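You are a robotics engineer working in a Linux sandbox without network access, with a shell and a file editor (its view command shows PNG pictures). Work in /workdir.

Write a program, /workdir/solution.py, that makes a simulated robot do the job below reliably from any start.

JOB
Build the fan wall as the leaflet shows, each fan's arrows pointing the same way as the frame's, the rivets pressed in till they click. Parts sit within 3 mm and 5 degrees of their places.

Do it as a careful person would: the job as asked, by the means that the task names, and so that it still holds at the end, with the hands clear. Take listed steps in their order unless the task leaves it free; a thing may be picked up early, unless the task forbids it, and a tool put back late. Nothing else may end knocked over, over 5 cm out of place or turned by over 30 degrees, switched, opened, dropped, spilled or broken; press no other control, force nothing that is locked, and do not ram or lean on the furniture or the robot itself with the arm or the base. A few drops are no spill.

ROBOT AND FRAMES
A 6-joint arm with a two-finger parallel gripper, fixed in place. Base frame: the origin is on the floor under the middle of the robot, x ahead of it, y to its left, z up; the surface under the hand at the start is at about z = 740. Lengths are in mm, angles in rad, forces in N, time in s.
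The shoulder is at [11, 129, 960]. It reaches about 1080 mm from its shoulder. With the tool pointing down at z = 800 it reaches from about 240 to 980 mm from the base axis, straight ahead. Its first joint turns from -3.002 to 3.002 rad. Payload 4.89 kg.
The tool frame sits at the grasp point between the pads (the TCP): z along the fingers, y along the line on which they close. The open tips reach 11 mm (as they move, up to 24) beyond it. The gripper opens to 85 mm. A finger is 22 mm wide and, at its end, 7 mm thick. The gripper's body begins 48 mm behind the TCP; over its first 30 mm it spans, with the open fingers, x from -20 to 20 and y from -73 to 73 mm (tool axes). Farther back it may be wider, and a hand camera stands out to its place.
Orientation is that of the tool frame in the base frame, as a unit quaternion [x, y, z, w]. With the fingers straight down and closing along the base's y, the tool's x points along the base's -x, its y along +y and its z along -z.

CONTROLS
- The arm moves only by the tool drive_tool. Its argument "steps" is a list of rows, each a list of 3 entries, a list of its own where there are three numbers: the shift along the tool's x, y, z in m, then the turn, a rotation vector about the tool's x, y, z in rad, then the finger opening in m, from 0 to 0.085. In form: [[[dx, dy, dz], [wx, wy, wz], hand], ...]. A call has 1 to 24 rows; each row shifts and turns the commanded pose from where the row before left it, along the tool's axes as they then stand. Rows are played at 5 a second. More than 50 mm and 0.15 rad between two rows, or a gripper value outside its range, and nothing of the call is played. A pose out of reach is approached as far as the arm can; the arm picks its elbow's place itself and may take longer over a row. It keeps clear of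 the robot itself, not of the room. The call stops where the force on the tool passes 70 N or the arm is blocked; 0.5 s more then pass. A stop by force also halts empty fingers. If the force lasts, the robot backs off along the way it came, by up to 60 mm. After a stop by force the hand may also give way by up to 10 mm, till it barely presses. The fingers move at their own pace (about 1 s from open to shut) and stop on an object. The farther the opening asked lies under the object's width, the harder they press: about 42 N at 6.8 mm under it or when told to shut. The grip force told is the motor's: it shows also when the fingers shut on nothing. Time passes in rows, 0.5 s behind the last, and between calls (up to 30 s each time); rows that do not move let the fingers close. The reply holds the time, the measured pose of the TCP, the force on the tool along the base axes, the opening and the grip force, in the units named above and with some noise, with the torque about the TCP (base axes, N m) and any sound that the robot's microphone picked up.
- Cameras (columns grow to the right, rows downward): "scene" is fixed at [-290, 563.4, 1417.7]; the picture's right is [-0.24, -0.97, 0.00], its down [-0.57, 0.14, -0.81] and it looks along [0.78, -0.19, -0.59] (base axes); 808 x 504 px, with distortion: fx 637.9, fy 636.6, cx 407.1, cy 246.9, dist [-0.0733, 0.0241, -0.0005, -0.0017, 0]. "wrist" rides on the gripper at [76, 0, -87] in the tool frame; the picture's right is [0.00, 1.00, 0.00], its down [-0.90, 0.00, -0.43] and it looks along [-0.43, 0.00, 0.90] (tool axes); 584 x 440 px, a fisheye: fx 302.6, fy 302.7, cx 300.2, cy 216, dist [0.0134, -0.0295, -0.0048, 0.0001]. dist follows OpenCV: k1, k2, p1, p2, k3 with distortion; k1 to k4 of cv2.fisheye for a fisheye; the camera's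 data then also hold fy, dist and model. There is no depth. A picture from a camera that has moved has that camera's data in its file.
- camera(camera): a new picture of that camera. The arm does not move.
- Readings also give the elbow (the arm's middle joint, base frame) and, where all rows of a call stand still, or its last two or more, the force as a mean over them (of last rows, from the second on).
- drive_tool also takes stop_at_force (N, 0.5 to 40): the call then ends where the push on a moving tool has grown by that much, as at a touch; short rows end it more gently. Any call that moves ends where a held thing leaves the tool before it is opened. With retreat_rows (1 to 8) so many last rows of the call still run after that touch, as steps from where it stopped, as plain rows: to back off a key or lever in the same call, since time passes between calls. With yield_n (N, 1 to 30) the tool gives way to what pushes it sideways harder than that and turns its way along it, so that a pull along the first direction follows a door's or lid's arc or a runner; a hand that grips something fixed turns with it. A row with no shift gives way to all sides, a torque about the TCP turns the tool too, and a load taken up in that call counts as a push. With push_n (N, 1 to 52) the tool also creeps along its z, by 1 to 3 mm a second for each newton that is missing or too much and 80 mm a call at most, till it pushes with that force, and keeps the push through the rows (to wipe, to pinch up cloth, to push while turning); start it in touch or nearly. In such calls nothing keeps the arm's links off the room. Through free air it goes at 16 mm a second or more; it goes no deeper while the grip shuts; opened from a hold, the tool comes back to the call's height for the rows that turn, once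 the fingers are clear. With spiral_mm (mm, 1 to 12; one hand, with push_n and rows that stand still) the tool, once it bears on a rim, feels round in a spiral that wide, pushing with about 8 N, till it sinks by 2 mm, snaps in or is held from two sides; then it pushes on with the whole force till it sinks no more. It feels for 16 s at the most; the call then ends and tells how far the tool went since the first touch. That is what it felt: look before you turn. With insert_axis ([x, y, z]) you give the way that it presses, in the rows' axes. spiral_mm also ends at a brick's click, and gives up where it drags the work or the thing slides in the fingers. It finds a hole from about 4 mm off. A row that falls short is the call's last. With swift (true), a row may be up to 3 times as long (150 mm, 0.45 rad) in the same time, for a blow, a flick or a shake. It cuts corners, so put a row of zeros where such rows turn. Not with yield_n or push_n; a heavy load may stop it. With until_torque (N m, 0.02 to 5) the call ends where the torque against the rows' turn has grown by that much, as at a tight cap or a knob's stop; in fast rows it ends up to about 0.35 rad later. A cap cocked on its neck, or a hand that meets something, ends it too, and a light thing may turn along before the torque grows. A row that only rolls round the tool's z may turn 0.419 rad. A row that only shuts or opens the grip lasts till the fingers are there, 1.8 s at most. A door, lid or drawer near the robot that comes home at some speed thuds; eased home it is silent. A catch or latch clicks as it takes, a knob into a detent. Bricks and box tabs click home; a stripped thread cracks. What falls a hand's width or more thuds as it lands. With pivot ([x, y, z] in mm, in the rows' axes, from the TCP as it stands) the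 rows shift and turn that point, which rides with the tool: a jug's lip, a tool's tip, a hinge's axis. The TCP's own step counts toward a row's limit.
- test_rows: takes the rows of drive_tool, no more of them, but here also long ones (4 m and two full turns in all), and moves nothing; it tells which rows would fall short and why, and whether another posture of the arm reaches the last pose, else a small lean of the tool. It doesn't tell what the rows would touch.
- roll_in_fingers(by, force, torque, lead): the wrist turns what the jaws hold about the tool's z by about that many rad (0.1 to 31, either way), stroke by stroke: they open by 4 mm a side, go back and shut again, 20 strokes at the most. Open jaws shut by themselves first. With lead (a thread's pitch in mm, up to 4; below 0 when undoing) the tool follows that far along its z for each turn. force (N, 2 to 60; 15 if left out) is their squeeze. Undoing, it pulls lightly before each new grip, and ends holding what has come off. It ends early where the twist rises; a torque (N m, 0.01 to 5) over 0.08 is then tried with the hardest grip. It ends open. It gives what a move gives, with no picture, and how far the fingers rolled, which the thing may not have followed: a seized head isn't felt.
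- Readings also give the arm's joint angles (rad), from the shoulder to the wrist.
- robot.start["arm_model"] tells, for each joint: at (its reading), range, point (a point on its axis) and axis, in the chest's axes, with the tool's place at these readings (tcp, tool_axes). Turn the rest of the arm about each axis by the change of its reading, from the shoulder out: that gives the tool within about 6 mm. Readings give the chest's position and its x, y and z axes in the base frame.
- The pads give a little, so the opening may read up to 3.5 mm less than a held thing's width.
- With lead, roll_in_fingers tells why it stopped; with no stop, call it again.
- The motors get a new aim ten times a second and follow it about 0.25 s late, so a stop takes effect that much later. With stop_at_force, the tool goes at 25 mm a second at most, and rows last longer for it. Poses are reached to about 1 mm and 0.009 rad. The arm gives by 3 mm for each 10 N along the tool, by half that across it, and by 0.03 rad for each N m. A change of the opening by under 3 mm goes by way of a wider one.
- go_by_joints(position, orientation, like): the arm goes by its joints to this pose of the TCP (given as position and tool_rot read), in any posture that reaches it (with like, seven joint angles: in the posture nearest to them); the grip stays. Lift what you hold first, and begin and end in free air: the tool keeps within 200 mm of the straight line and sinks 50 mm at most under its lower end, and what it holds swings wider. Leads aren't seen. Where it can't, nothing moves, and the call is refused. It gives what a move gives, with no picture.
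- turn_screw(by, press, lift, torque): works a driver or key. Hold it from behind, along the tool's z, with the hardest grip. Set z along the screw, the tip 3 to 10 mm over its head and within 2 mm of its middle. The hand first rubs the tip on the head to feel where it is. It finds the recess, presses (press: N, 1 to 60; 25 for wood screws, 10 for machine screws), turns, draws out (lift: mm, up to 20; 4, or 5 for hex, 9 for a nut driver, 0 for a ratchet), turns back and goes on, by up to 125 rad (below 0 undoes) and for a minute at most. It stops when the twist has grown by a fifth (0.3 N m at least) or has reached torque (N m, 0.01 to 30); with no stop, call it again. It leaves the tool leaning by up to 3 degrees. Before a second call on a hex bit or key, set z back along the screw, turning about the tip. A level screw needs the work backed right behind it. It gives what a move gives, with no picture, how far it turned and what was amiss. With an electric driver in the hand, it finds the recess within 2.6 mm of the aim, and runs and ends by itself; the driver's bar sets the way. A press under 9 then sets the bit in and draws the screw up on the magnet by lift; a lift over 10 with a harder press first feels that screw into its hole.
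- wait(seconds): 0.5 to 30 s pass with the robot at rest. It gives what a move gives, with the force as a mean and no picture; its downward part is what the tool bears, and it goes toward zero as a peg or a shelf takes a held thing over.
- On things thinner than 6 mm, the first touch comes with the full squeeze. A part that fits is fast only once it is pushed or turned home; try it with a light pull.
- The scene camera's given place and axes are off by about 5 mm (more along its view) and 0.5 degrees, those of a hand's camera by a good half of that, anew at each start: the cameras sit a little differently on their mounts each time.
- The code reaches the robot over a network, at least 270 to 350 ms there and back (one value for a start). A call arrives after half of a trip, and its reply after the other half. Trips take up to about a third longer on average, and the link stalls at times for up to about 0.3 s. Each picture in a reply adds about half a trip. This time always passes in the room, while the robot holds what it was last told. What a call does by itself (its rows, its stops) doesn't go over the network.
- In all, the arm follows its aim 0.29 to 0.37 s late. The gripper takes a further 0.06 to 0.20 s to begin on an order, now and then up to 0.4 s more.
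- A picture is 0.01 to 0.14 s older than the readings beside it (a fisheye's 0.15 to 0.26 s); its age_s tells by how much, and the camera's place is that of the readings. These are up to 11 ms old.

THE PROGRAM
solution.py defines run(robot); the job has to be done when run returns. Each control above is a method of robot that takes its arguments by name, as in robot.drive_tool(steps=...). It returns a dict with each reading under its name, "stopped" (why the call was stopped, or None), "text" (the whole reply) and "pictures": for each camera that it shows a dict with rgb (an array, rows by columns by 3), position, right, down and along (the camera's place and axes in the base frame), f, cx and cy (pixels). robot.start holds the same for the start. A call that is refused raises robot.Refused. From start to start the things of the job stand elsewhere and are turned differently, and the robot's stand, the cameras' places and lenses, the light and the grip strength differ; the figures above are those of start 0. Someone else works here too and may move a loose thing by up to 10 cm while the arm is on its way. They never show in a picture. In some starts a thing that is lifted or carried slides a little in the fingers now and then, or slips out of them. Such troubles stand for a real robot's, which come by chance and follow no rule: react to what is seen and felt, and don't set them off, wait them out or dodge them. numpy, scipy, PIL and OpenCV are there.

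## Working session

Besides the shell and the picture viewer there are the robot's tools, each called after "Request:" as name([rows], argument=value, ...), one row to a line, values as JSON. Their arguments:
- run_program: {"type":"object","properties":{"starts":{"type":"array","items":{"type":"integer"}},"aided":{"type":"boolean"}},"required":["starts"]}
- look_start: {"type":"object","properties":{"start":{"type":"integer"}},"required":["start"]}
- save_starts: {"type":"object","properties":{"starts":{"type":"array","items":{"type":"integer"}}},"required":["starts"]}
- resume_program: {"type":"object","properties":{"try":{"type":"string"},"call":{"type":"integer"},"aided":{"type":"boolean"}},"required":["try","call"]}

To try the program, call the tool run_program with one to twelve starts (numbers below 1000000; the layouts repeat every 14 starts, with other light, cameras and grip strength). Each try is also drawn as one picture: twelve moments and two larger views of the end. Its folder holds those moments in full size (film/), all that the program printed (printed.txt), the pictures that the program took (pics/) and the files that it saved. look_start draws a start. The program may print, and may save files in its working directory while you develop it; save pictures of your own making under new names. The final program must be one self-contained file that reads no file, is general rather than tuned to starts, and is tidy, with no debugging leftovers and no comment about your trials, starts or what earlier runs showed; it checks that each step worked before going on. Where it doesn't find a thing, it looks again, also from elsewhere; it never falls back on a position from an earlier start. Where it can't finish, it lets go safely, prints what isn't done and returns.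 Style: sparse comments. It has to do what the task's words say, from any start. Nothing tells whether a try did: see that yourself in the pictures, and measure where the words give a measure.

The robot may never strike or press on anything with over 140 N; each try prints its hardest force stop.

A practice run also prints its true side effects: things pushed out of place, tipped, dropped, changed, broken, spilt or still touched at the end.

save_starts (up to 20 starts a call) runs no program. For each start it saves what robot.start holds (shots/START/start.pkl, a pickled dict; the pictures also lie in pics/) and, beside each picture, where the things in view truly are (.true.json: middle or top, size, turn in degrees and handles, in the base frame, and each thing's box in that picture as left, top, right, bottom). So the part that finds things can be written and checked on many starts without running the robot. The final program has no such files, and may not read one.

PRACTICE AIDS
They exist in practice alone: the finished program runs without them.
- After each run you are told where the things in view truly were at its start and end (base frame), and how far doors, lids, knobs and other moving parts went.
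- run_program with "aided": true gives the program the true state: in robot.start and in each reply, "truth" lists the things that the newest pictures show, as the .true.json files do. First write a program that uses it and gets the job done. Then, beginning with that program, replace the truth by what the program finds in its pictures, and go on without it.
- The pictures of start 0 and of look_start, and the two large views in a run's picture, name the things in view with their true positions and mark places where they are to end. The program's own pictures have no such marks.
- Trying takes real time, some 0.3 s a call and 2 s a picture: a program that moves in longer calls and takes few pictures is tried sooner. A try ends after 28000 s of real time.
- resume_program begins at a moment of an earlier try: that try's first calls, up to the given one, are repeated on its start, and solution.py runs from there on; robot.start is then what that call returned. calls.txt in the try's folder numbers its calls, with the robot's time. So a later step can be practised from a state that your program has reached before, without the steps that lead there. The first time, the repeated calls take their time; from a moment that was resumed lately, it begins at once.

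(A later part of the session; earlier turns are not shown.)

```bash
cd /workdir; sed -n 420,840p src/e_job.py
```

```text
                    stop = self.stopover(part, grip, way, spots[part])
                    if stop:
                        least, best = cost + detour, (part, grip, stop)
        return best

    @staticmethod
    def detours(shape, wanted):
        """Ways to lay a part down, each with the cost of going on from there and the grips to go on with."""
        ways = dict(enumerate(STOPOVERS[shape]))
        while wanted:
            further = {}
            for i, way in list(ways.items()):
                onward = [g for g in sorted(wanted, key=wanted.get) if (way @ g.T)[2, 2] < -0.6
                          and lowest(way @ g.T, hand_balls(g.width)) > 0.5]
                if onward:
                    cost = 12 + 2 * min(i, 2) + wanted[onward[0]]
                    yield cost, ways.pop(i), [g for g in onward[:12] if wanted[g] < wanted[onward[0]] + 5]
                    for g in shape.grips:
                        if laying(shape, way, g) is not None:
                            further[g] = min(further.get(g, np.inf), cost + g.cost)
            wanted = further

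    def spots(self, part, way, onward=()):
        """Free places and turns on the mat, near ones first, from which one of these grips can take the part."""
        boxes, here = self.obstacles(part), part.T[:3, 3] * (1, 1, 0) + TABLE * Z

        def room(balls):
            return min(self.room_on_mat(balls) + 5, clearance(balls, boxes), 100)

        places = [here + (x, y, 0) for x, y in product(range(-600, 601, 30), repeat=2)]
        places = [(room(np.r_[p, 0][None]), p) for p in places if 450 < norm((p - self.arm.base)[:2]) < 860]
        places = sorted((p for p in places if p[0] > 35), key=lambda p: norm(p[1] - here) - 4 * p[0])
        for (_, place), yaw in product(places[:150], deg(np.arange(0, 360, 15))):
            T = level(place, bearing(part.T[:3, 0]) + yaw)
            if room(placed(T @ way, part.shape.balls)) > 20 and (
                    not onward or any(self.rate_pick(T @ way, g, boxes, 12) < 5.5 for g in onward)):
                yield T

    def stopover(self, part, grip, way, spots):
        """The pose in which this grip lets the part go at one of the spots, and the pose it then rests in."""
        release, boxes = laying(part.shape, way, grip), self.obstacles(part)
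        start = part.T @ grip.T
        for spot in sorted(spots, key=lambda s: apart(s @ release @ grip.T, start) @ np.array([1, 60])):
            if self.rate_pick(spot @ release, grip, boxes, 12) < 7:
                return spot @ release, spot @ way
        return None


class Builder(Planner):
    def __init__(self, robot):
        super().__init__(robot)
        self.play = np.eye(4)
        self.grip = self.first_hold = self.source = self.stop = self.mishap = None

    def pick(self, part, grip):
        """Takes the part, unless closer looks call for a new plan."""
        arm = self.arm
        planned, views = part.T, []
        self.misses.append((part.T[:3, 3], grip))
        for height in (45, 0):
            T = arm.within_reach(shifted(part.T @ grip.T @ pose(-32 * Z), height * Z))
            if views:
                arm.go(T)
            else:
                arm.fingers(min(arm.opening, grip.opening))
                self.travel(T)
                arm.fingers(grip.opening)
            views.append(self.look())
            if not self.confirm(part, views[-1:]) or not self.confirm(part, views, (2, 2)):
                self.lose(part, 'is not where it was')
            distance, angle = apart(planned, part.T)
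            if distance > 8 or angle > 0.15:
                self.misses.pop()
                return
        T = part.T @ grip.T
        arm.settle(T @ pose(-32 * Z if part.shape is not RIVET else -16 * Z), within=0.6 if grip.opening > 80 else 1)
        arm.trouble = part.T[:3, 3]
        if not arm.feel((T - arm.T)[:3, 3] - 2 * T[:3, 2], 7):
            self.lose(part, 'could not be reached')
        arm.settle(T, within=0.7)
        arm.fingers(0)
        log('  grasp', arm.width, grip.width)  #dbg
        low, high = (-3.5, 1.5) if grip.exact else (-6, 6)
        if not low < arm.width - grip.width < high:
            arm.fingers(grip.opening)
            self.lose(part, 'is not in the fingers')
        self.misses.pop()
        self.held, self.grip, self.width, self.source = part, grip, arm.width, (arm.T, part.T)
        self.hold = self.first_hold = squared(inv(arm.T) @ part.T, inv(grip.T))
        if not arm.feel(20 * Z, 25):
            self.let_go(grip.opening)
            raise Upset(f'the {part.shape.name} is stuck')
        self.check_grip()

    def lose(self, part, why):
        self.things.remove(part)
        self.arm.trouble = part.T[:3, 3]
        raise Upset(f'the {part.shape.name} {why}')

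    def measure_hold(self, view):
        """Sees how the part sits in the fingers; tells whether it was seen.

        The picture tells small changes poorly, so the hold is taken to have changed only on good evidence.
        """
        self.check_grip()
        part, axes, others, tip = self.held, view.tool[:3, :3], self.others(), finger_tip(self.width)
        view, cant = copy(view), 0.05 if part.shape is RIVET else 0.004
        view.hand = view.hand[:-len(part.boxes())]

        def attempt(hold, turns):
            trial = part.moved(view.tool @ hold)
            fit([view], trial, (2, 0.3, 2, cant, 0.06 if turns else 0.003, cant), others, axes, (7, 5, 3, 2, 2))
            return trial

        def is_pinched(trial):
            x, _, z, r = placed(inv(view.tool) @ trial.T, part.shape.balls).T
            return ((abs(x) < 11 + r) & (z - r < tip - 1)).any()

        best = attempt(self.hold, False)
        slides = [pose((x, 0, z)) @ self.first_hold for x in (0, *both(4, 8, 12)) for z in range(-4, 29, 4)]
        turns = [turned(pose((0, 0, z)) @ self.first_hold, Y * a, Z * (tip - depth))
                 for a in (0, *both(*np.arange(0.08, 0.7, 0.08))) for z in (0, 4, 10) for depth in (3, 16)]
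        for holds, free, margin in ((slides, False, 0.12), (turns, True, 0.25 if part.shape is RIVET else 0.18)):
            trials = [attempt(hold, free) for hold in holds if best.share < 0.75]
            trials = [t for t in trials if t.share > max(0.6, best.share + margin) and is_pinched(t)
                      and t.support > max(best.support, 12 * free)]
            best = max(trials, key=lambda t: t.support - 0.15 * apart(t.T, part.T)[0], default=best)
        hold = inv(view.tool) @ best.T
        log('  hold', tell(best), 'shift', (hold - self.hold)[:3, 3], round(1000 * rotvec(hold[:3, :3] @ self.hold[:3, :3].T)[1]))  #dbg
        shift, turn = apart(hold, self.hold)
        if best.share > 0.45:
            sure = turn > 0.03 or part.shape is RIVET
            self.hold = hold if sure else shifted(self.hold, ramp(shift, 0.5, 2.5) * (hold - self.hold)[:3, 3])
        return best.share > 0.45

    def let_go(self, opening):
        arm = self.arm
        self.held.T = arm.T @ self.hold
        self.held = self.stop = None
        arm.fingers(min(opening, 85))
        arm.go(arm.aim @ pose(-20 * Z), step=20)

    def lower(self, T, result):
        """Lowers the held part from 30 mm over this pose of the tool till it touches, and lets go."""
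        arm, part = self.arm, self.held
        arm.settle(shifted(T, 30 * Z), within=1.0)
        self.check_grip()
        arm.sink(arm.T[2, 3] - 20, 4)
        arm.sink(arm.T[2, 3] - 22, 4, 2)
        arm.go(shifted(arm.aim, 0.8 * Z))
        self.let_go(self.grip.opening)
        part.T = result

    def set_down(self, release, result):
        arm, part = self.arm, self.held
        self.travel(arm.within_reach(shifted(release, 45 * Z) @ inv(self.hold)))
        T = release @ inv(self.hold)
        if self.grip.exact or part.shape is not RIVET:
            self.measure_hold(self.look())
        if apart(T, release @ inv(self.hold))[1] < 0.5:
            T = release @ inv(self.hold)
        self.lower(T, result)
        part.askew = False

    def put_back(self):
        """Sets the held part down on a free place, or else where it came from."""
        part, grip = self.held, Grip(inv(self.hold), self.grip.width, self.grip.opening, exact=self.grip.exact)
        for way in STOPOVERS[part.shape]:
            if laying(part.shape, way, grip) is not None:
                stop = self.stopover(part, grip, way, list(islice(self.spots(part, way), 120)))
                if stop:
                    self.grip = grip
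                    return self.set_down(*stop)
        tool, result = self.source
        tool = shifted(tool, Z * max(0, lowest(result, part.shape.balls) - lowest(tool @ self.hold, part.shape.balls)))
        self.travel(self.arm.within_reach(shifted(tool, 45 * Z)))
        self.lower(tool, result)

    def beside(self, T):
        """A pose to one side of the frame, where the held part shows against the mat."""
        relief, boxes = self.relief(), self.obstacles()
        poses = [shifted(T, side + 8 * Z) for side in both(85 * self.frame.T[:3, 1])]
        return min(poses, key=lambda P: relief.harm((P @ self.hold)[:3, 3]) + 20 * ((self.gap(
            P, self.riding(), boxes) or 0) < 20) + 0.01 * norm(P[:3, 3] - self.arm.base))

    def seat_for(self, slot):
        seats = self.seats(slot, inv(self.hold), self.width, self.obstacles())
        if not seats:
            raise Stuck(f'{slot.name} is out of reach')
        return self.best_seat(seats, self.arm.aim)

    def line_up(self, slot):
        """Brings the held part to its place and measures both."""
        over = shifted(self.frame.T @ self.seat_for(slot).T, Z * (slot.entry + 24)) @ inv(self.hold)
        self.travel(self.arm.within_reach(self.beside(over) if slot.shape is GUARD else over))
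        view = self.look()
        if not self.measure_hold(view) and slot.shape is FAN:
            raise Stuck('the fan sits unclearly in the fingers')
        if slot.shape is not RIVET:
            self.track_frame([view])
        elif self.offset(self.rail(), [view]) is None:
            self.find_holes(slot)

    def peck(self, slot, home, clear, short):
        """Lowers the held part from this far over its place till it stops; gives how far it still has to go."""
        arm, force, start = self.arm, ENTRY_FORCE[slot.shape], shifted(home, clear * Z)
        far = apart(arm.T, start)[0] > 14
        if far:
            self.travel(arm.within_reach(shifted(start, 19 * Z)))
        if not far or arm.feel((start - arm.T)[:3, 3], force):
            arm.settle(start, apply(self.hold, slot.tip))
            self.check_grip()
            if arm.sink(home[2, 3] + max(0, slot.entry - 8), force, 1.5):
                arm.sink(home[2, 3] + (short or (0 if slot.shape is RIVET else -5)), 10)
        self.check_grip()
        return (arm.T - home)[2, 3]

    def insert(self, slot):
        """Feels for the opening, and lets the part go once it is well inside."""
        arm, part = self.arm, self.held
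        for pecks in (PECKS[:3], PECKS[:9], PECKS):
            self.line_up(slot)
            seat = self.seat_for(slot)
            place, clear = self.frame.T @ self.play @ seat.T, slot.entry + 5
            home = place @ inv(self.hold)
            across = unit(home[:3, 1] * (1, 1, 0))
            doubt = max(0, apply(home @ self.first_hold, slot.tip)[2] - apply(place, slot.tip)[2])
            enough = slot.entry - 16 - doubt if slot.entry > 50 else slot.entry / 2
            for x, y in pecks:
                left = self.peck(slot, shifted(home, x * np.cross(across, Z) + y * across), clear, seat.short)
                log('  entry', (x, y), 'left %.1f' % left, 'short', seat.short, 'doubt %.1f' % doubt)  #dbg
                if left < enough:
                    arm.go(shifted(arm.aim, Z * bool(arm.stopped)))
                    self.let_go(self.width + slot.release)
                    part.slot, part.askew, part.T = slot, False, place
                    return
                clear = max(clear, left + 4)
                arm.feel(Z * (clear + 3 - left), 30)
                if left > slot.entry + 3 and pecks is not PECKS:
                    break
        raise Stuck(f'{slot.name} does not go in')

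    def rail(self):
        return next(t for t in self.things if t.shape is RAIL and t.slot)

    def offset(self, part, views, height=0.0):
        """How far above its place a fitted part is seen, starting from this height; None if it isn't seen there."""
        trial = part.moved(shifted(part.T, height * Z))
        fit(views, trial, (1.2, 1.2, 2.5, 0.008, 0.008, 0.008), self.others(part))
        log('  offset', height, tell(trial), trial.support, 'off', (trial.T - part.T)[:3, 3])  #dbg
        off = (trial.T - part.T)[:3, 3]
        return off[2] if trial.share > 0.62 and norm(off[:2]) < 2.8 else None

    def side_views(self, part):
        centre = part.T[:3, 3] * (1, 1, 0) + (TABLE + 85) * Z
        return [v for slant in ((-90, 42, 0), (-90, 12, 30), (-90, 12, -30)) for v in self.peek(centre, 240, *slant)]

    def make_sure(self, part):
        """Checks that a fitted part is home, and pushes it there if it isn't."""
        arm = self.arm
        if part.shape is RIVET:
            part.T = shifted(part.T, Z * (PRESSED - part.T[2, 3]))
            if self.push(part) and arm.snapped:
                return
        else:
            arm.go(arm.within_reach(shifted(arm.aim, 45 * Z)))
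            height = self.offset(part, [self.look()])
            if height is not None and height < 2:
                return
        for _ in range(3):
            views = self.side_views(part)
            self.track_frame(views)
            heights = (self.offset(part, views, h) for h in range(0, part.slot.entry + 1, 4))
            height = next((h for h in heights if h is not None), None)
            if height is None:
                break
            if height < 2 and (arm.snapped or part.shape is not RIVET):
                return
            if self.push(part, height) and part.shape is RIVET:
                return
        self.things.remove(part)
        arm.trouble = part.T[:3, 3]
        raise Upset(f'{part.slot.name} is not in its place')

    def find_holes(self, slot):
        """Sees from above where the rail's holes are, as the rail has some play on its pins."""
        rail = self.rail()
        views = self.peek(apply(self.frame.T, slot.T[:3, 3]), 190, -90)
        self.track_frame(views)
        trial = rail.moved(rail.T)
        fit(views, trial, (0.6, 0.6, 0.05, 0.0005, 0.0005, 0.004), self.others(rail), windows=(3, 2, 2))
        log('  holes', tell(trial), 'off', apply(inv(rail.T), trial.T[:3, 3]))  #dbg
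        if trial.share > 0.6:
            rail.T = trial.T
        seat = min((rail.slot.T @ twin for twin in RAIL.twins), key=lambda s: apart(self.frame.T @ s, rail.T)[1])
        self.play = inv(self.frame.T) @ rail.T @ inv(seat)

    def push(self, part, height=8.0):
        """Presses a part home with the shut fingers; tells whether they were stopped at the right height."""
        arm = self.arm
        top = part.T[:3, 3] * (1, 1, 0) + Z * apply(part.T, part.shape.corners)[:, 2].max()
        out, along = bearing(top - arm.base), bearing(self.frame.T[:3, 0])
        boxes, options = self.obstacles(part), []
        for yaw, tilt in product(along + np.arange(4) * pi / 2, deg([0, 8, 16])):
            R = rot(toward(out - pi / 2) * tilt) @ down(yaw)
            T = pose(top - finger_tip(0) * R[:, 2], R)
            cost = self.rate([T, shifted(T, (height + 17) * Z)], [0], boxes, 1)
            options.append((cost + 15 * tilt + 0.3 * apart(T, arm.aim)[1], T))
        cost, T = min(options, key=lambda o: o[0])
        if cost == np.inf:
            return False
        self.travel(shifted(T, (height + 17) * Z))
        arm.fingers(0)
        arm.settle(shifted(T, (height + 4) * Z), within=0.8)
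        for force in (8, 16, 30) if part.shape is RIVET else (8, 16):
            arm.feel(Z * ((T - arm.T)[2, 3] - 7), force, 2.5)
            left = (arm.T - T)[2, 3]
            log('  press', force, 'left %.1f' % left, arm.snapped)  #dbg
            if left < 2 and (arm.snapped or part.shape is not RIVET):
                break
        arm.go(shifted(arm.aim, 25 * Z))
        return -3.5 < left < 2

    def has_fallen_in(self, slot):
        """Tells whether a loose part has dropped into this place, or nearly, and takes it as fitted if so."""
        for part, twin in product(self.loose(slot.shape), slot.shape.twins):
            seat = self.frame.T @ slot.T @ twin
            if norm((part.T - seat)[:2, 3]) < 4 and abs((part.T - seat)[2, 3]) < 12 and apart(part.T, seat)[1] < 0.2:
                part.slot, part.askew, part.T = slot, False, seat
                return True
        return False

    def fetch(self, slot):
        """Gets a part into the hand in a grip that suits its place, or a step nearer to that."""
        if not self.loose(slot.shape):
            self.hunt(slot.shape, self.middle if self.mishap is None else self.mishap)
        if self.has_fallen_in(slot):
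            return
        if slot.shape is RIVET:
            self.find_holes(slot)
        choice = self.plan(slot)
        if choice is None:
            self.arm.trouble = next((t.T[:3, 3] for t in self.loose(slot.shape)), None)
            raise Stuck(f'no {slot.shape.name} can be taken')
        part, grip, self.stop = choice
        log('  plan', tell(part), 'w', round(grip.width), 'cost %.1f' % grip.cost, 'z', (part.T @ grip.T)[:3, 2], self.stop and self.stop[0][:3, 3])  #dbg
        self.pick(part, grip)

    def recover(self, upset):
        """Gets the hand free and the picture of the table right again."""
        arm = self.arm
        if self.held and not self.holds():
            self.things.remove(self.held)
            self.held = None
        if self.held and isinstance(upset, Stuck):
            self.put_back()
        elif not self.held and arm.trouble is not None:
            self.mishap = arm.trouble
            arm.go(arm.within_reach(arm.aim @ pose(-30 * Z)))
            self.rise()
            arm.fingers(85)
            self.look_around(self.mishap)

    def fill(self, slot):
        """Tries until the slot is filled or there is no hope; tells which."""
        upset, stuck = None, 0
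        for _ in range(40):
            try:
                if upset:
                    self.recover(upset)
                log('==', slot.name)  #dbg
                upset = self.arm.trouble = None
                part = next((t for t in self.things if t.slot is slot), self.held)
                if part is None:
                    self.fetch(slot)
                elif part.slot:
                    self.make_sure(part)
                    return True
                elif self.stop:
                    self.set_down(*self.stop)
                else:
                    self.arm.snapped = False
                    self.insert(slot)
            except Upset as error:
                upset, stuck = error, stuck + isinstance(error, Stuck)
                log('!!', upset)  #dbg
                print(slot.name, str(upset)[:40])  #dbg
                if stuck > 3:
                    break
        return False

    def build(self):
        """Gives the slots that are left to do."""
        if not self.survey():
            return SLOTS
        for i, slot in enumerate(SLOTS):
            if not self.fill(slot):
                return SLOTS[i:]
        return []

    def withdraw(self):
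        """Lets go of what is held, on a free place or else right below, and raises the hand."""
        arm = self.arm
        with suppress(Upset):
            if self.held and self.holds():
                self.put_back()
        with suppress(Upset):
            if self.held and self.holds():
                arm.sink(TABLE, 4)
                self.let_go(self.grip.opening)
        self.held = None
        with suppress(Upset):
            self.rise()


def run(robot):
    builder = Builder(robot)
    left = builder.build()
    builder.withdraw()
    if left:
        print('Not done:', ', '.join(slot.name for slot in left))
```

```bash
cd /workdir; cat src/a_geometry.py src/d_arm.py src/f_dbg.py
```

```text
"""Builds the fan wall: three fans, three guards, the top rail and four rivets, in that order.

Lengths are in mm, angles in rad; a pose is a 4 x 4 matrix in the base frame.
"""
from collections import namedtuple
from contextlib import suppress
from copy import copy
from itertools import islice, permutations, product

import cv2
import numpy as np
from numpy import cos, pi, radians as deg, sin
from numpy.linalg import inv, norm
from scipy.ndimage import gaussian_filter
from scipy.spatial.transform import Rotation

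X, Y, Z = np.eye(3)
TABLE = 740.0


# ---------------------------------------------------------------- geometry

def rot(vector):
    return cv2.Rodrigues(np.asarray(vector, float))[0]


def rotvec(R):
    return Rotation.from_matrix(R).as_rotvec()


def pose(p=(0, 0, 0), R=np.eye(3)):
    T = np.eye(4)
    T[:3, :3], T[:3, 3] = R, p
    return T


def level(p, yaw):
    return pose(p, rot(Z * yaw))


def down(yaw, lean=0.0):
    """The tool pointing down with its camera on the side away from yaw; a positive lean raises the camera."""
    return rot(Z * yaw) @ np.diag([-1.0, 1, -1]) @ rot(Y * lean)


def apply(T, points):
    return np.asarray(points, float) @ T[:3, :3].T + T[:3, 3]


def shifted(T, by):
    return pose(T[:3, 3] + by, T[:3, :3])


def turned(T, vector, about):
    R = rot(vector)
    return pose(about + R @ (T[:3, 3] - about), R @ T[:3, :3])


def apart(A, B):
    return norm(A[:3, 3] - B[:3, 3]), norm(rotvec(A[:3, :3].T @ B[:3, :3]))


def unit(v):
    return v / (norm(v, axis=-1, keepdims=True) + 1e-9)


def bearing(v):
    return np.arctan2(v[1], v[0])


def toward(yaw):
    return np.array([cos(yaw), sin(yaw), 0])


def wrap(angle):
    return (angle + pi) % (2 * pi) - pi


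def ramp(v, low, high):
    return np.clip((v - low) / (high - low), 0, 1)


def box(x, y, z, T=np.eye(4)):
    """A box as its pose and half sizes; a single number for a range means that far to both sides."""
    low, high = np.array([(-r, r) if np.isscalar(r) else r for r in (x, y, z)], float).T
    return T @ pose((low + high) / 2), (high - low) / 2


def corners_of(T, half):
    return apply(T, half * list(product((-1, 1), repeat=3)))


def first_hit(origin, rays, boxes):
    """The multiple of each ray at which it first enters a box."""
    first = np.full(len(rays), np.inf)
    for T, half in boxes:
        start, along = (origin - T[:3, 3]) @ T[:3, :3], rays @ T[:3, :3] + 1e-9
        a, b = (-half - start) / along, (half - start) / along
        enter, leave = np.minimum(a, b).max(1), np.maximum(a, b).min(1)
        first = np.where((enter < leave) & (leave > 0), np.minimum(first, enter), first)
    return first


def pack(boxes):
    return np.reshape([T for T, _ in boxes], (-1, 4, 4)), np.reshape([half for _, half in boxes], (-1, 3))


def clearance(balls, packed):
    """The least gap between balls (x, y, z, radius) and boxes."""
    T, half = packed
    local = (balls[None, :, :3] - T[:, None, :3, 3]) @ T[:, :3, :3]
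    return (norm(np.maximum(abs(local) - half[:, None], 0), axis=2) - balls[:, 3]).min(initial=999)


def squared(hold, planned):
    """A part's pose in the tool, after the closing pads have centred it and turned it flat."""
    face = hold[:3, :3] @ planned[1, :3]
    hold = turned(hold, np.cross(face, Y), hold[:3, 3])
    return shifted(hold, Y * (planned - hold)[1, 3])


def placed(T, balls):
    return np.c_[apply(T, balls[:, :3]), balls[:, 3]]


def lowest(T, balls):
    return (placed(T, balls) @ (0, 0, 1, -1)).min()


# ---------------------------------------------------------------- moving

class Upset(Exception):
    """A step went wrong in a way that calls for a new look."""


class Stuck(Upset):
    """A step can't be done the way things lie."""


class Arm:
    def __init__(self, robot):
        self.robot, self.bias, self.snapped = robot, np.zeros(3), False
        self.base = np.add(robot.start['chest position'], robot.start['arm_model']['point'][0])
        self.read(robot.start)
        self.aim, self.opening, self.trouble = self.T, 85.0, None

    def read(self, reply):
        self.T = pose(reply['position'] + self.bias, Rotation.from_quat(reply['tool_rot']).as_matrix())
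        self.width, self.stopped = reply['width'], reply['stopped']
        self.force, self.torque = np.array(reply['ft_force']), np.array(reply['torque'])
        self.snapped |= any(line.startswith('heard') and ('snap' in line or 'click' in line)
                            for line in reply['text'].splitlines())
        note(reply)  #dbg

    def posture(self, T):
        """The first and last joint angles, how far the arm is stretched, and balls round its links."""
        z = T[:3, 2]
        wrist = T[:3, 3] - 242.1 * z - self.base
        first = bearing(wrist) - np.arcsin(134 / max(norm(wrist[:2]), 135))
        out, side = toward(first), toward(first + pi / 2)
        link = unit(np.cross(z, side))
        joint = wrist - 100 * link
        stretch = np.hypot(joint @ out, joint[2])
        last = np.arctan2(np.cross(-link, T[:3, 0]) @ z, -link @ T[:3, 0])
        if stretch > 813 or abs(last) > 2.98 or joint @ out < 220:
            return None
        rise = np.arctan2(joint[2], joint @ out) + np.arccos((425 ** 2 + stretch ** 2 - 392 ** 2) / (850 * stretch))
        elbow = 425 * (cos(rise) * out + sin(rise) * Z)
        points = np.vstack([np.linspace(elbow, joint - 127 * side, 7), np.linspace(wrist, joint - 45 * link, 3),
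                            np.linspace(joint, joint - 160 * side, 4), elbow + 70 * side, elbow + 140 * side])
        return first, last, stretch, np.c_[points + self.base, np.full(len(points), 54)]

    def within_reach(self, T, radius=np.inf):
        inward = unit((self.base - T[:3, 3]) * (1, 1, 0))
        T = shifted(T, inward * max(0, norm((T[:3, 3] - self.base)[:2]) - radius))
        for step in both(*range(0, 400, 4)):
            posture = self.posture(shifted(T, step * inward))
            if posture and posture[2] < 810:
                return shifted(T, step * inward)
        return T

    def split(self, T):
        """An orientation as its lean from the vertical and its yaw, wound as the last joint has it."""
        axis = np.cross(-Z, T[:3, 2])
        lean = unit(axis) * np.arctan2(norm(axis), -T[2, 2])
        yaw, out = bearing(rot(-lean) @ -T[:3, 0]), bearing(T[:3, 3] - self.base)
        posture = self.posture(T)
        near = posture[0] - posture[1] if posture else out - 0.2
        return np.r_[lean, near + wrap(yaw - near)]

    def line(self, A, B, step=42.0):
        a, b = self.split(A), self.split(B)
        if apart(A, B)[1] < 0.1 and abs(b[3] - a[3]) > pi and not (self.posture(A) and self.posture(B)):
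            b[3] = a[3] + wrap(b[3] - a[3])
        turn = norm((b - a)[:3]) + abs(b[3] - a[3])
        n = max(1, int(np.ceil(max(apart(A, B)[0] / step, turn * 310 / step))))
        mix = np.linspace(np.r_[A[:3, 3], a], np.r_[B[:3, 3], b], n + 1)[1:]
        return [pose(m[:3], rot(m[3:6]) @ down(m[6])) for m in mix]

    def play(self, path, **options):
        """Drives through the poses; tells whether the last was reached."""
        for i in range(0, len(path), 24):
            rows, last, before = [], self.aim, self.T
            for T in path[i:i + 24]:
                step = inv(last) @ T
                shift, turn = np.round(step[:3, 3] / 1000, 4), np.round(rotvec(step[:3, :3]), 4)
                rows.append([shift.tolist(), turn.tolist(), self.opening / 1000])
                last = last @ pose(1000 * shift, rot(turn))
            try:
                self.read(self.robot.drive_tool(steps=rows, **options))
            except self.robot.Refused as refusal:
                raise Upset(f'a move was refused: {refusal}')
            if len(rows) > 1 or norm(rows[0][0]) > 0: log('   ', len(rows), options or '', 'at', self.T[:3, 3], 'err', self.T[:3, 3] - last[:3, 3], 1000 * rotvec(self.T[:3, :3] @ last[:3, :3].T), 'F', self.force, 'M', 100 * self.torque, 'w', self.width)  #dbg
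            if self.stopped and 'stop_at_force' in options and 'as much as was asked' in self.stopped:
                way = unit(last[:3, 3] - self.aim[:3, 3])
                self.aim = shifted(self.aim, way * ((self.T - before)[:3, 3] @ way))
                return False
            if self.stopped or apart(self.T, last)[0] > 25:
                self.aim, passed = self.T, np.argmin([sum(apart(T, self.T) * np.array([1, 300])) for T in path])
                self.trouble = path[max(0, passed - 3)][:3, 3]
                raise Upset(self.stopped or 'the arm fell short')
            self.aim = last
            if len(rows) > 8 and not options:
                error = self.T[:3, 3] - last[:3, 3], rotvec(self.T[:3, :3] @ last[:3, :3].T)
                self.aim = shifted(turned(last, 0.2 * error[1], last[:3, 3]), 0.2 * error[0])
        return True

    def go(self, *poses, step=42.0):
        path = []
        for T in poses:
            last = path[-1] if path else self.aim
            if max(apart(last, T)) > 1e-3:
                path += self.line(last, T, step) + [T]
        self.play(path)

    def feel(self, by, force, step=4.0):
        """A straight move that ends at a touch; tells whether it went all the way."""
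        n = int(np.ceil(norm(by) / step))
        return self.play([shifted(self.aim, by * (i + 1) / n) for i in range(n)], stop_at_force=force)

    def sink(self, height, force, step=4.0):
        """Lowers the tool to this height, past touches that give way; tells whether it got there."""
        for _ in range(4):
            before = self.T[2, 3]
            if before < height + 0.5 or self.feel(Z * (height - before), force, step):
                return True
            if before - self.T[2, 3] < 0.8:
                break
        return False

    def settle(self, T, point=(0, 0, 0), within=0.55):
        """Goes to the pose and takes out the arm's own error, at a point that rides with the tool."""
        self.go(shifted(T, self.aim[:3, 3] - self.T[:3, 3]) if apart(self.T, T)[0] < 25 else T)
        for gain in (0.8, 0.6, 0.5, 0.4, 0.4):
            miss = apply(T, point) - apply(self.T, point)
            if norm(miss * (1, 1, 0.6)) < within:
                break
            self.play([shifted(self.aim, gain * miss)])

    def fingers(self, opening):
        if opening != self.opening:
            self.opening = float(opening)
            self.play([self.aim])
            self.play([self.aim])




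DBG = dict(truth=[], call=0, file=None)  #dbg
def log(*a):  #dbg
    DBG['file'] = DBG['file'] or open('log.txt', 'w')  #dbg
    print(*[np.round(x, 1).tolist() if isinstance(x, np.ndarray) else x for x in a], file=DBG['file'], flush=True)  #dbg
def note(reply):  #dbg
    extra = [l for l in reply['text'].split('\n') if l.split(':')[0] not in ('time_s', 'mean force', 'position', 'tool_rot', 'ft_force', 'torque', 'width', 'grip_force', 'joint angles', 'elbow', 'chest position', 'chest axes', "joints allow a turn about the tool's z of") and 'as was asked' not in l]  #dbg
    DBG['time'] = reply['time_s']  #dbg
    if extra and reply['time_s'] > 0: log('   >>', str(extra)[:400])  #dbg
def seen(bench, view):  #dbg
    import pickle  #dbg
    log('  look', bench.pictures, 't', DBG['time'], 'w', bench.arm.width); DBG['bias'] = bench.arm.bias  #dbg
    with open('looks.pkl', 'ab') as f: pickle.dump(dict(n=bench.pictures, fix=bench.mount.fix, w=bench.arm.width, held=bench.held and bench.things.index(bench.held), truth=DBG['truth'], things=[(t.shape.name, t.T, t.slot and t.slot.name, t.askew) for t in bench.things]), f)  #dbg
def tell(t):  #dbg
    names = {'frame': 'fan frame', 'fan': 'bay fan', 'guard': 'finger guard', 'top rail': 'top rail', 'rivet': 'push rivet', 'rack': 'guard rack', 'holder': 'rivet holder', 'leaflet': 'leaflet'}  #dbg
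    p = apply(t.T, (0, 0, {'rivet': -9.25, 'guard': 8.5, 'top rail': 18, 'frame': 47, 'rack': 9.5, 'holder': 13}.get(t.shape.name, 0)))  #dbg
    s = '%s(%s%.0f) q%.2f %s' % (t.shape.name, 'askew ' * t.askew, np.degrees(np.arccos(np.clip(t.T[2, 2], -1, 1))), t.share, np.round(p, 1).tolist())  #dbg
    c = [u for u in DBG['truth'] if u['name'] == names[t.shape.name]]  #dbg
    if c:  #dbg
        u = min(c, key=lambda u: norm(p - u['centre']))  #dbg
        s += ' truth%s tilt %s' % (np.round(u['centre'] - p + DBG['bias'], 1).tolist(), u['tilt'])  #dbg
    return s  #dbg
_run = run  #dbg
def run(robot):  #dbg
    class Tap:  #dbg
        def __getattr__(self, name): return getattr(robot, name)  #dbg
        def camera(self, **k):  #dbg
            r = robot.camera(**k); DBG['truth'] = r.get('truth', []); return r  #dbg
    _run(Tap())  #dbg
```

```bash
cd /workdir; cat src/b_shapes.py
```

```text
# ---------------------------------------------------------------- the things

# Weights of red, green and blue that are greater inside an outline than outside it.
PALE, DARK, HOLE = (1, 0, 0), (0, -1, 0), (0, 0, -1)
BLUE, ORANGE, GOLD = (-.7, 0, .7), (.4, -.3, -.5), (.5, .8, -.5)
# A round edge shows only as part of an outline.
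ROUND, SHARP, PAINTED = range(3)


def edge(a, b, face, other, colour, kind, step):
    """Rows of: point, direction, the normals of the two faces that meet there, colour, kind."""
    n = max(1, int(round(norm(b - a) / step)))
    t = np.arange(1, n + 1)[:, None] / (n + 1)
    return np.c_[a + t * (b - a), np.tile(np.r_[unit(b - a), face, other, colour, kind], (n, 1))]


def sides(corners):
    corners = np.array(corners, float)
    return zip(corners, np.roll(corners, -1, 0))


def drawn(corners, z, colour, step=3):
    """The outline of a mark on a top face; corners run anticlockwise."""
    return np.vstack([edge(np.r_[a, z], np.r_[b, z], Z, np.cross(unit(np.r_[b - a, 0]), Z), colour, PAINTED, step)
                      for a, b in sides(corners)])


def prism(corners, low, high, colour, step=5):
    rows, lines = [], list(sides(corners))
    normals = [np.cross(unit(np.r_[b - a, 0]), Z) for a, b in lines]
    for i, (a, b) in enumerate(lines):
        rows += [edge(np.r_[a, high], np.r_[b, high], Z, normals[i], colour, SHARP, step),
                 edge(np.r_[a, low], np.r_[b, low], -Z, normals[i], colour, SHARP, step)]
        if np.cross(normals[i - 1], normals[i])[2] > 0:
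            rows.append(edge(np.r_[a, low], np.r_[a, high], normals[i - 1], normals[i], colour, SHARP,
                             min(step, (high - low) / 3)))
    return np.vstack(rows)


def bevelled(half, bevel, colour):
    rows = []
    for along, first, second in permutations((X, Y, Z)):
        for a, b in product(both(first), both(second)):
            middle, reach = half * (a + b) - bevel * b, (half - bevel) * along
            rows.append(edge(middle - reach, middle + reach, a, unit(a + b), colour, ROUND, 4))
    return np.vstack(rows)


def carried(T, rows):
    vectors = (rows[:, 3:12].reshape(-1, 3) @ T[:3, :3].T).reshape(-1, 9)
    return np.c_[apply(T, rows[:, :3]), vectors, rows[:, 12:]]


def rect(x, y, at=(0, 0)):
    (x0, x1), (y0, y1) = [(-r, r) if np.isscalar(r) else r for r in (x, y)]
    return np.array([(x0, y0), (x1, y0), (x1, y1), (x0, y1)], float) + at


def circle(r, at=(0, 0), n=12):
    a = np.arange(n) * 2 * pi / n
    return r * np.c_[cos(a), sin(a)] + at


def arrow(x, tail, neck, tip, shaft, head):
    return np.array([(-shaft, tail), (shaft, tail), (shaft, neck), (head, neck), (0, tip), (-head, neck),
                     (-shaft, neck)]) + (x, 0)


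def spots(xs, ys):
    return np.array([(x, y) for x in xs for y in ys], float)


def both(*values):
    return [s * v for v in values for s in (-1, 1)]


def ring(x, y, step):
    return np.vstack([np.linspace(a, b, max(2, int(norm(b - a) / step)), endpoint=False)
                      for a, b in sides(rect(x, y))])


def finger_tip(width):
    """How far the fingers reach beyond the TCP."""
    return np.sqrt(57.14 ** 2 - (width / 2 - 4.925) ** 2) - 33.0


def hand_boxes(width):
    w, tip = width / 2, finger_tip(width)
    half = [(11.5, (w - .3, w + 13.5), (tip - 42, tip + .5)), (17, (w, w + 33), (-62, tip - 37)),
            (20, (min(w, 18) - 1, 78), (-95, tip - 52))]
    return [box(x, sorted(s * np.array(y)), z) for x, y, z in half for s in (-1, 1)] + [box(28, 42, (-95, -46))]


def hand_balls(width):
    w, tip = width / 2, finger_tip(width)
    half = [(x, w + 3.5, tip - z, 3.5) for x in (-7.5, 0, 7.5) for z in (3.5, 11, 21, 33)]
    half += [(x, w + 6.5, tip - z, 6.5) for x in both(1.5) for z in (13.5, 22, 31)]
    half += [(x, y, z, r) for x in both(7) for y, z, r in (
        (w + 9, tip - 45, 10), (w + 26, tip - 50, 11), (w / 2 + 9, -55, 14), (w / 2 + 40, -60, 15), (60, -80, 17))]
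    body = [(0, 0, -z, 46) for z in (92, 130, 165)] + [(0, 0, -z, 53) for z in (205, 245, 280)]
    body += [(83, 0, -101, 33), (55, 0, -125, 16), (-45, 0, -130, 26)]
    return np.vstack([half, np.array(half) * (1, -1, 1, 1), body])


Slot = namedtuple('Slot', 'name shape T entry tip release')


class Grip:
    """The tool's pose on a part; only an exact grip serves to fit the part."""

    def __init__(self, T, width, opening, cost=0.0, exact=False):
        self.T, self.width, self.opening, self.cost, self.exact = T, width, opening, cost, exact


class Shape:
    """Twins are turns that change nothing; alikes are turns that change little but matter."""

    def __init__(self, name, look, boxes, edges, symmetry=1, alikes=()):
        self.name, self.look, self.boxes, self.rows, self.grips = name, look, boxes, edges, []
        self.twins = [level((0, 0, 0), 2 * pi * i / symmetry) for i in range(symmetry)]
        self.alikes = alikes
        self.balls = np.vstack([self.fill(T, half) for T, half in boxes])
        self.corners = np.vstack([corners_of(*b) for b in boxes])

    @staticmethod
    def fill(T, half):
        r = min(half.min(), 12)
        axes = [np.linspace(r - h, h - r, int(np.ceil((h - r) / max(r, 6))) + 1) for h in half]
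        points = np.stack(np.meshgrid(*axes), -1).reshape(-1, 3)
        return np.c_[apply(T, points), np.full(len(points), r)]

    def edges(self, eye):
        return self.rows

    def take(self, tips, width, opening, cost, exact):
        """Adds a grip, with the hand either way round."""
        for twin in self.twins if len(self.twins) == 2 else self.twins[:1]:
            for roll in (0, pi):
                T = twin @ tips @ level(-finger_tip(width) * Z, roll)
                if not any(np.allclose(T, grip.T) for grip in self.grips):
                    self.grips.append(Grip(T, width, opening, cost, exact))


class Rivet(Shape):
    """Round things have outlines that depend on where they are seen from."""

    def edges(self, eye):
        front = unit(eye * (1, 1, 0))
        rows = []
        for side in both(np.cross(Z, front)):
            rows += [edge(8.5 * side - 4.5 * Z, 8.5 * side + 5.5 * Z, front, side, ORANGE, PAINTED, 2),
                     edge(2.6 * side - 21 * Z, 2.6 * side - 6 * Z, front, side, ORANGE, PAINTED, 2)]
        for r, z, n, face in ((8.3, 6.25, 24, Z), (8.3, -4.75, 24, -Z), (.6, -24.75, 8, -Z)):
            rows += [edge(np.r_[a, z], np.r_[b, z], face, unit(np.r_[a + b, 0]), ORANGE, ROUND, 9)
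                     for a, b in sides(circle(r, n=n))]
        return np.vstack(rows)


BAYS, HOLES, ROW = (-98, 0, 98), (-147, -49, 49, 147), 12
POSTS = ((-170, -138.5), (-57.5, -40.5), (40.5, 57.5), (138.5, 170))
UPRIGHT, FLIP = pose(R=rot(X * pi / 2)), pose(R=rot(X * pi))
BOARD = pose((0, -96, 1), rot(X * deg(63)))

QUARTERS = [pose(R=rot(Y * pi / 2 * i)) for i in (1, 2, 3)]

FRAME = Shape('frame', 'pale', [box(180, 55, (0, 4))] + [box(x, (-21.5, 35.5), (4, 85)) for x in POSTS], np.vstack(
    [drawn(rect(180, 55), 4, PALE, 12)] + [drawn(rect(x, (-21.5, 35.5)), 85, PALE, 5) for x in POSTS]
    + [drawn(rect(3.65, 3.65, (x, ROW)), 85, DARK) for x in HOLES]
    + [drawn(arrow(x, -51, -38.2, -25.3, 3.6, 11.1), 4, DARK, 4) for x in BAYS]))
FAN = Shape('fan', 'dark', [box(40, 19, 40)], np.vstack(
    [prism(rect(40, 19), -40, 40, DARK, 7)] + [drawn(arrow(x, -14, 0, 15.5, 4.3, 12), 40, PALE) for x in both(20.3)]
    + [carried(FLIP, drawn(rect(2.2, 8.3, (x, 0)), 40, GOLD)) for x in (-8, 0, 8)]),
    alikes=QUARTERS + [FLIP @ T for T in [np.eye(4)] + QUARTERS])
GUARD = Shape('guard', 'pale', [box(40, 2.5, 40), box(13, 2.5, (40, 57))], carried(UPRIGHT, prism(
    [(-40, -40), (40, -40), (40, 40), (13, 40), (13, 57), (-13, 57), (-13, 40), (-40, 40)], -2.5, 2.5, PALE, 7)),
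    2, QUARTERS)
GUARD.rows[GUARD.rows[:, 2] * abs(GUARD.rows[:, 4]) > 56, 12:15] = DARK  # the tab's top lies in the fingers' shadow
RAIL = Shape('top rail', 'blue', [box(170, 15, (0, 10)), box(26, 6, (27, 35)), box(26, 5, (10, 27))], np.vstack(
    [prism(rect(170, 15), 0, 10, BLUE, 8), carried(pose(31 * Z), bevelled(np.array([27, 7, 5]), 2.6, HOLE))]
    + [edge(np.array([x, -5, 10]), np.array([x, 5, 10]), Z, X * np.sign(x), HOLE, PAINTED, 2) for x in both(27)]
    + [drawn(circle(3.1, (x, 0), 8), 10, HOLE) for x in both(49, 147, 161.5)]), 2,
    [turned(np.eye(4), X * pi / 4 * i, 5 * Z) for i in range(1, 8)])
RIVET = Rivet('rivet', 'orange', [box(6, 6, (-4.75, 6.25)), box(1.8, 1.8, (-24.75, -4.75))], None, 24)
RACK = Shape('rack', 'dark', [box(46, 63, (0, 6))] + [box(42, (y - 8, y + 8), (6, 19)) for y in (-45, 0, 45)],
             prism(rect(46, 63), 0, 6, DARK), 2)
HOLDER = Shape('holder', 'dark', [box(88, 20, (0, 26))], prism(rect(88, 20), 0, 26, DARK), 2)
LEAFLET = Shape('leaflet', 'pale', [box(210, 96.5, (0, 3)), box(150, (-20, 90), (0, 130))]
                + [box(210, y, 2, BOARD) for y in ((0, 70), (70, 150), (150, 297))],
                np.vstack([drawn(rect(210, 96.5), 2, PALE, 12),
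                           carried(BOARD, prism(rect(210, (0, 297)), -1, 1, PALE, 12))]))


class Rest:
    """Ways for a shape to rest on the table that look alike from above, by their marks (look, height, spots)."""

    def __init__(self, shape, ways, period, marks, cell=3.0, turn=deg(5), least=0.62):
        self.shape, self.ways, self.period, self.marks = shape, ways, period, marks
        self.T, self.cell, self.turn, self.least = ways[0], cell, turn, least

    def take(self, tips, yaw, leans, width, opening, cost=0.0, exact=True):
        """Adds grips with the fingertips at this point, closing across yaw; leans (degrees) point toward yaw."""
        for lean in deg(leans):
            point = np.r_[tips[:2], max(tips[2], 1.8 + 11 * abs(sin(lean)))]
            self.shape.take(inv(self.T) @ pose(point, down(yaw + pi, lean)), width, opening, cost, exact)


def tumbled(height, *turns, spins=2):
    return [level(height * Z, 2 * pi * i / spins) @ pose(R=rot(turn)) for turn in turns for i in range(spins)]


FAN_ARROWS = np.vstack([spots(both(20.3), (-10, -5, 1, 6)), spots(both(14.5, 26), [3])])
FRAME_STANDS = Rest(FRAME, tumbled(0, 0 * Z), 2 * pi, [
    ('pale', 85, spots(both(49, 146, 163), (-14, -2, 28))),
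    ('clear', 4, ring(189, 64, 45)),
    ('pale', 4, spots(both(25, 70, 125, 174), both(49))),
    ('ever pale', 4, spots(both(25, 70, 125), both(30)))], 4, deg(2), 0.55)
FAN_STANDS = Rest(FAN, tumbled(40, 0 * Z), pi, [
    ('dark', 80, np.vstack([spots((-36, 0, 36), (-14, 0, 14)), spots(both(11, 30), (-12, -6, 14))])),
    ('pale', 80, FAN_ARROWS),
    ('clear', 80, ring(46, 25, 20))], 2.5, least=0.55)
GUARD_STANDS = Rest(GUARD, [pose(46 * Z)], pi, [
    ('pale', 86, spots(both(18, 27, 37), [0])),
    ('pale', 103, spots((-10, 0, 10), [0])),
    ('ever dim', 86, np.vstack([spots(both(20, 35), both(7)), spots(both(44), (0, 0))])),
    ('ever dim', 103, spots((-8, 8), both(7)))], 1.5, deg(3))
RAIL_LIES = Rest(RAIL, [pose()], pi, [
    ('blue', 10, spots(both(65, 100, 130, 165), both(9))),
    ('clear', 10, np.vstack([spots(both(60, 110, 160), both(22)), spots(both(177), (-8, 0, 8))])),
    ('dark', 36, spots((-20, 0, 20), [0]))], 3, deg(2))
RIVET_LIES = Rest(RIVET, [pose(8.5 * Z, rot(-Y * pi / 2))], 2 * pi, [
    ('ever orange', 8.5, spots((-3, 3), (-5, 0, 5))),
    ('ever orange', 8.5, spots((11, 15, 19), [0])),
    ('ever grey', 8.5, np.vstack([spots((14, 20), both(7)), spots([-13], (-5, 0, 5)), spots([0], both(14))])),
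    ('clear', 8.5, circle(24, (9, 0), 10))], 1.5, deg(8), 0.55)
RACK_STANDS = Rest(RACK, [pose()], pi, [
    ('ever dark', 6, spots((-40, -15, 15, 40), both(22, 58))),
    ('ever dark', 6, spots(both(42), both(15, 30))),
    ('clear', 6, ring(53, 70, 25))], 3, deg(3))
HOLDER_STANDS = Rest(HOLDER, [pose()], pi, [
    ('dark', 26, spots(both(10, 45, 82), both(14))),
    ('clear', 26, ring(95, 27, 22))], 3, deg(3))
LEAFLET_STANDS = Rest(LEAFLET, tumbled(0, 0 * Z), 2 * pi, [
    ('pale', 10, spots(np.linspace(-200, 200, 11), [-91])),
    ('clear', 0, spots(np.linspace(-200, 200, 11), [-108])),
    ('pale', 80, spots(both(203, 203), [-55])),
    ('ever pale', 2, spots(both(202), (-70, -20, 30, 85))),
    ('clear', 2, spots(both(222), (-90, -60, -20, 30)))], 5, deg(2), 0.55)
FAN_FLAT = Rest(FAN, tumbled(19, X * pi / 2, -X * pi / 2, spins=4), pi / 2, [
    ('dark', 38, np.vstack([ring(37, 37, 18), circle(26, n=8)])),
    ('clear', 38, ring(47, 47, 20))], 2.5, least=0.55)
FAN_ON_SIDE = Rest(FAN, tumbled(40, Y * pi / 2, -Y * pi / 2, Y * pi), pi, [
    ('dark', 80, spots((-36, -20, 0, 20, 36), (-14, 0, 14))),
    ('clear', 80, ring(46, 25, 20))], 2.5, least=0.55)
GUARD_FLAT = Rest(GUARD, tumbled(2.5, -X * pi / 2, spins=4), pi / 2, [
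    ('ever pale', 5, ring(37.5, 37.5, 12)),
    ('clear', 5, np.vstack([spots(both(46), both(22, 36)), spots(both(22, 36), both(46))]))], 2, deg(4), 0.55)
RAIL_ON_SIDE = Rest(RAIL, [level((0, 0, 15), a) @ pose(5 * Y, rot(X * pi / 2)) for a in (0, pi)], pi, [
    ('blue', 30, spots(both(10, 65, 100, 130, 165), [0])),
    ('clear', 30, np.vstack([spots(both(60, 110, 160), both(12)), spots(both(177), [0])]))], 3, deg(1.5))
RAIL_LEANS = Rest(RAIL, [level((0, 0, 0), a) @ pose((0, 0, 17.3), rot(X * deg(107.1))) for a in (0, pi)], pi, [
    ('blue', 30, spots(both(10, 65, 100, 130, 165), [0])),
    ('clear', 30, np.vstack([spots(both(60, 110, 160), both(15)), spots(both(177), [0])]))], 3, deg(1.5))
RIVET_ON_HEAD = Rest(RIVET, [shifted(FLIP, 6.25 * Z)], 0.1, [
    ('ever orange', 12.5, circle(6, n=8)),
    ('ever orange', 26, spots([0], [0])),
    ('clear', 6, circle(15, n=10))], 1.5, 0.1)

for lean in (0, 12, 24, 36, 45):
    FAN_STANDS.take((0, 0, 46 + 12 * ramp(lean, 24, 45)), 0, both(lean), 38, 58, (lean / 15) ** 1.5)
for close, width, opening in ((Y, 38, 58), (X, 80, 85), (Z, 80, 85)):
    for angle in deg(np.arange(0, 360, 15)):
        ahead = rot(close * angle) @ np.roll(close, 1)
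        short = max(-3, abs(ahead) @ (40, 19, 40) - 42)
        FAN.take(pose(-short * ahead, np.c_[np.cross(close, ahead), close, ahead]), width, opening, width / 25, False)
for lean in (0, 10, 20, 30):
    GUARD_STANDS.take((0, 0, 88.5 + 11 * sin(deg(lean))), 0, both(lean), 5, 24, lean / 10)
for lean in (35, 45, 52):
    GUARD_FLAT.take((0, 49 - 11 * cos(deg(lean)), 0), -pi / 2, [lean], 26, 42, 8)
GUARD_FLAT.take((0, 52, 0), -pi / 2, both(0, 18), 26, 42, 5, False)
for place, yaw in (((0, 0, 0), pi / 2), ((27, 0, 0), 0), ((-27, 0, 0), 0)):
    GUARD_FLAT.take(place, yaw, both(0, 18, 36, 52), 80, 85, 3 + abs(place[0]) / 10, False)
RAIL_LIES.take((0, 0, 15), 0, both(0, 12, 24), 14, 38)
for angle in deg(np.arange(-105, 106, 15)):
    ahead = rot(X * angle) @ -Z
    RAIL.take(pose(31 * Z + 5 * ahead, np.c_[np.cross(X, ahead), X, ahead]), 54, 74, 3, False)
for lean in (30, 35, 40, 45):
    RIVET_LIES.take((12.2 - 11 * cos(deg(lean)), 0, 0), 0, [lean], 17, 32, abs(lean - 35) / 5)
for end, skew, back in product((0, pi), deg([0, *both(15, 30)]), (0, 6)):
    RIVET_LIES.take(6 * Z - back * toward(end + skew), end + skew, (0, 20, 35, 45, 52), 17 + 7 * abs(skew), 30,
                    2 + 5 * abs(skew) + back / 6, False)
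for side, skew, lean in product(both(pi / 2), deg([0, -18, 18]), (0, 15, 30, 45, 55)):
    RIVET_LIES.take((-0.75, 0, 8.5) - 3.6 * down(side + skew + pi, deg(lean))[:, 2], side + skew, [lean],
                    11 + 8 * abs(skew), 24, 2.5 + 12 * abs(skew), False)
for yaw, ahead in product(deg(np.arange(0, 360, 30)), (4, -4)):
    RIVET_ON_HEAD.take(ahead * toward(yaw), yaw, (35, 45) if ahead > 0 else (0, 22, 45), 17, 30, 4, False)

STOPOVERS = {FAN: [FAN_STANDS.T, *FAN_ON_SIDE.ways[:4:2], *FAN_FLAT.ways[::4]], GUARD: [GUARD_FLAT.T],
             RAIL: [RAIL_LIES.T, RAIL_ON_SIDE.T], RIVET: [RIVET_LIES.T, RIVET_ON_HEAD.T]}
RESTS = [FRAME_STANDS, LEAFLET_STANDS, RAIL_LIES, FAN_STANDS, RACK_STANDS, GUARD_STANDS, HOLDER_STANDS, RIVET_LIES,
         FAN_FLAT, FAN_ON_SIDE, GUARD_FLAT, RAIL_ON_SIDE, RAIL_LEANS, RIVET_ON_HEAD]
STOCK = {RAIL: 1, FAN: 3, RACK: 1, GUARD: 3, HOLDER: 1, RIVET: 4}
# Where to feel for an opening: along the pads, where the hold is less certain, and across them.
PECKS = [(x, 0) for x in (0, *both(1.4, 2.8, 4.2, 5.6))] + [(x, y) for x in (0, *both(2)) for y in both(1.5)]
ENTRY_FORCE = {FAN: 5, GUARD: 4, RAIL: 6, RIVET: 4}
PRESSED = TABLE + 100.7
SLOTS = ([Slot(f'fan {i + 1}', FAN, pose((x, ROW, 44)), 81, -40 * Z, 16) for i, x in enumerate(BAYS)]
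         + [Slot(f'guard {i + 1}', GUARD, pose((x, -14.5, 44)), 81, -40 * Z, 13) for i, x in enumerate(BAYS)]
         + [Slot('the top rail', RAIL, pose((0, ROW, 85)), 9, 0 * Z, 14)]
         + [Slot(f'rivet {i + 1}', RIVET, pose((x, ROW, 108.7)), 11, -24.75 * Z, 9) for i, x in enumerate(HOLES)])


def laying(shape, way, grip):
    """The pose over the table in which this grip lets a part go so that it rests in this way, if there is one."""
    poses = [way @ twin for twin in shape.twins if (way @ twin @ grip.T)[2, 2] < -0.55]
    if not poses:
        return None
    T = min(poses, key=lambda T: abs((T @ grip.T)[2, 1]))
    drop = max(0, 1.5 - lowest(T @ grip.T, hand_balls(grip.width)))
    return shifted(T, drop * Z) if drop < 4 else None


class Thing:
    """A thing is askew if it doesn't simply rest on the table."""

    def __init__(self, shape, T, askew=False):
        self.shape, self.T, self.askew = shape, T, askew
        self.slot, self.share, self.support = None, 0.0, 0

    def boxes(self, grow=0.0):
        own = self.shape.boxes + ([box(8.5, 8.5, 6.25)] if self.shape is RIVET and grow >= 0 else [])
        return [(self.T @ T, half + grow) for T, half in own]

    def moved(self, T):
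        return Thing(self.shape, T, self.askew)


def boxes_of(things, grow=0.0):
    return [b for thing in things for b in thing.boxes(grow)]
```

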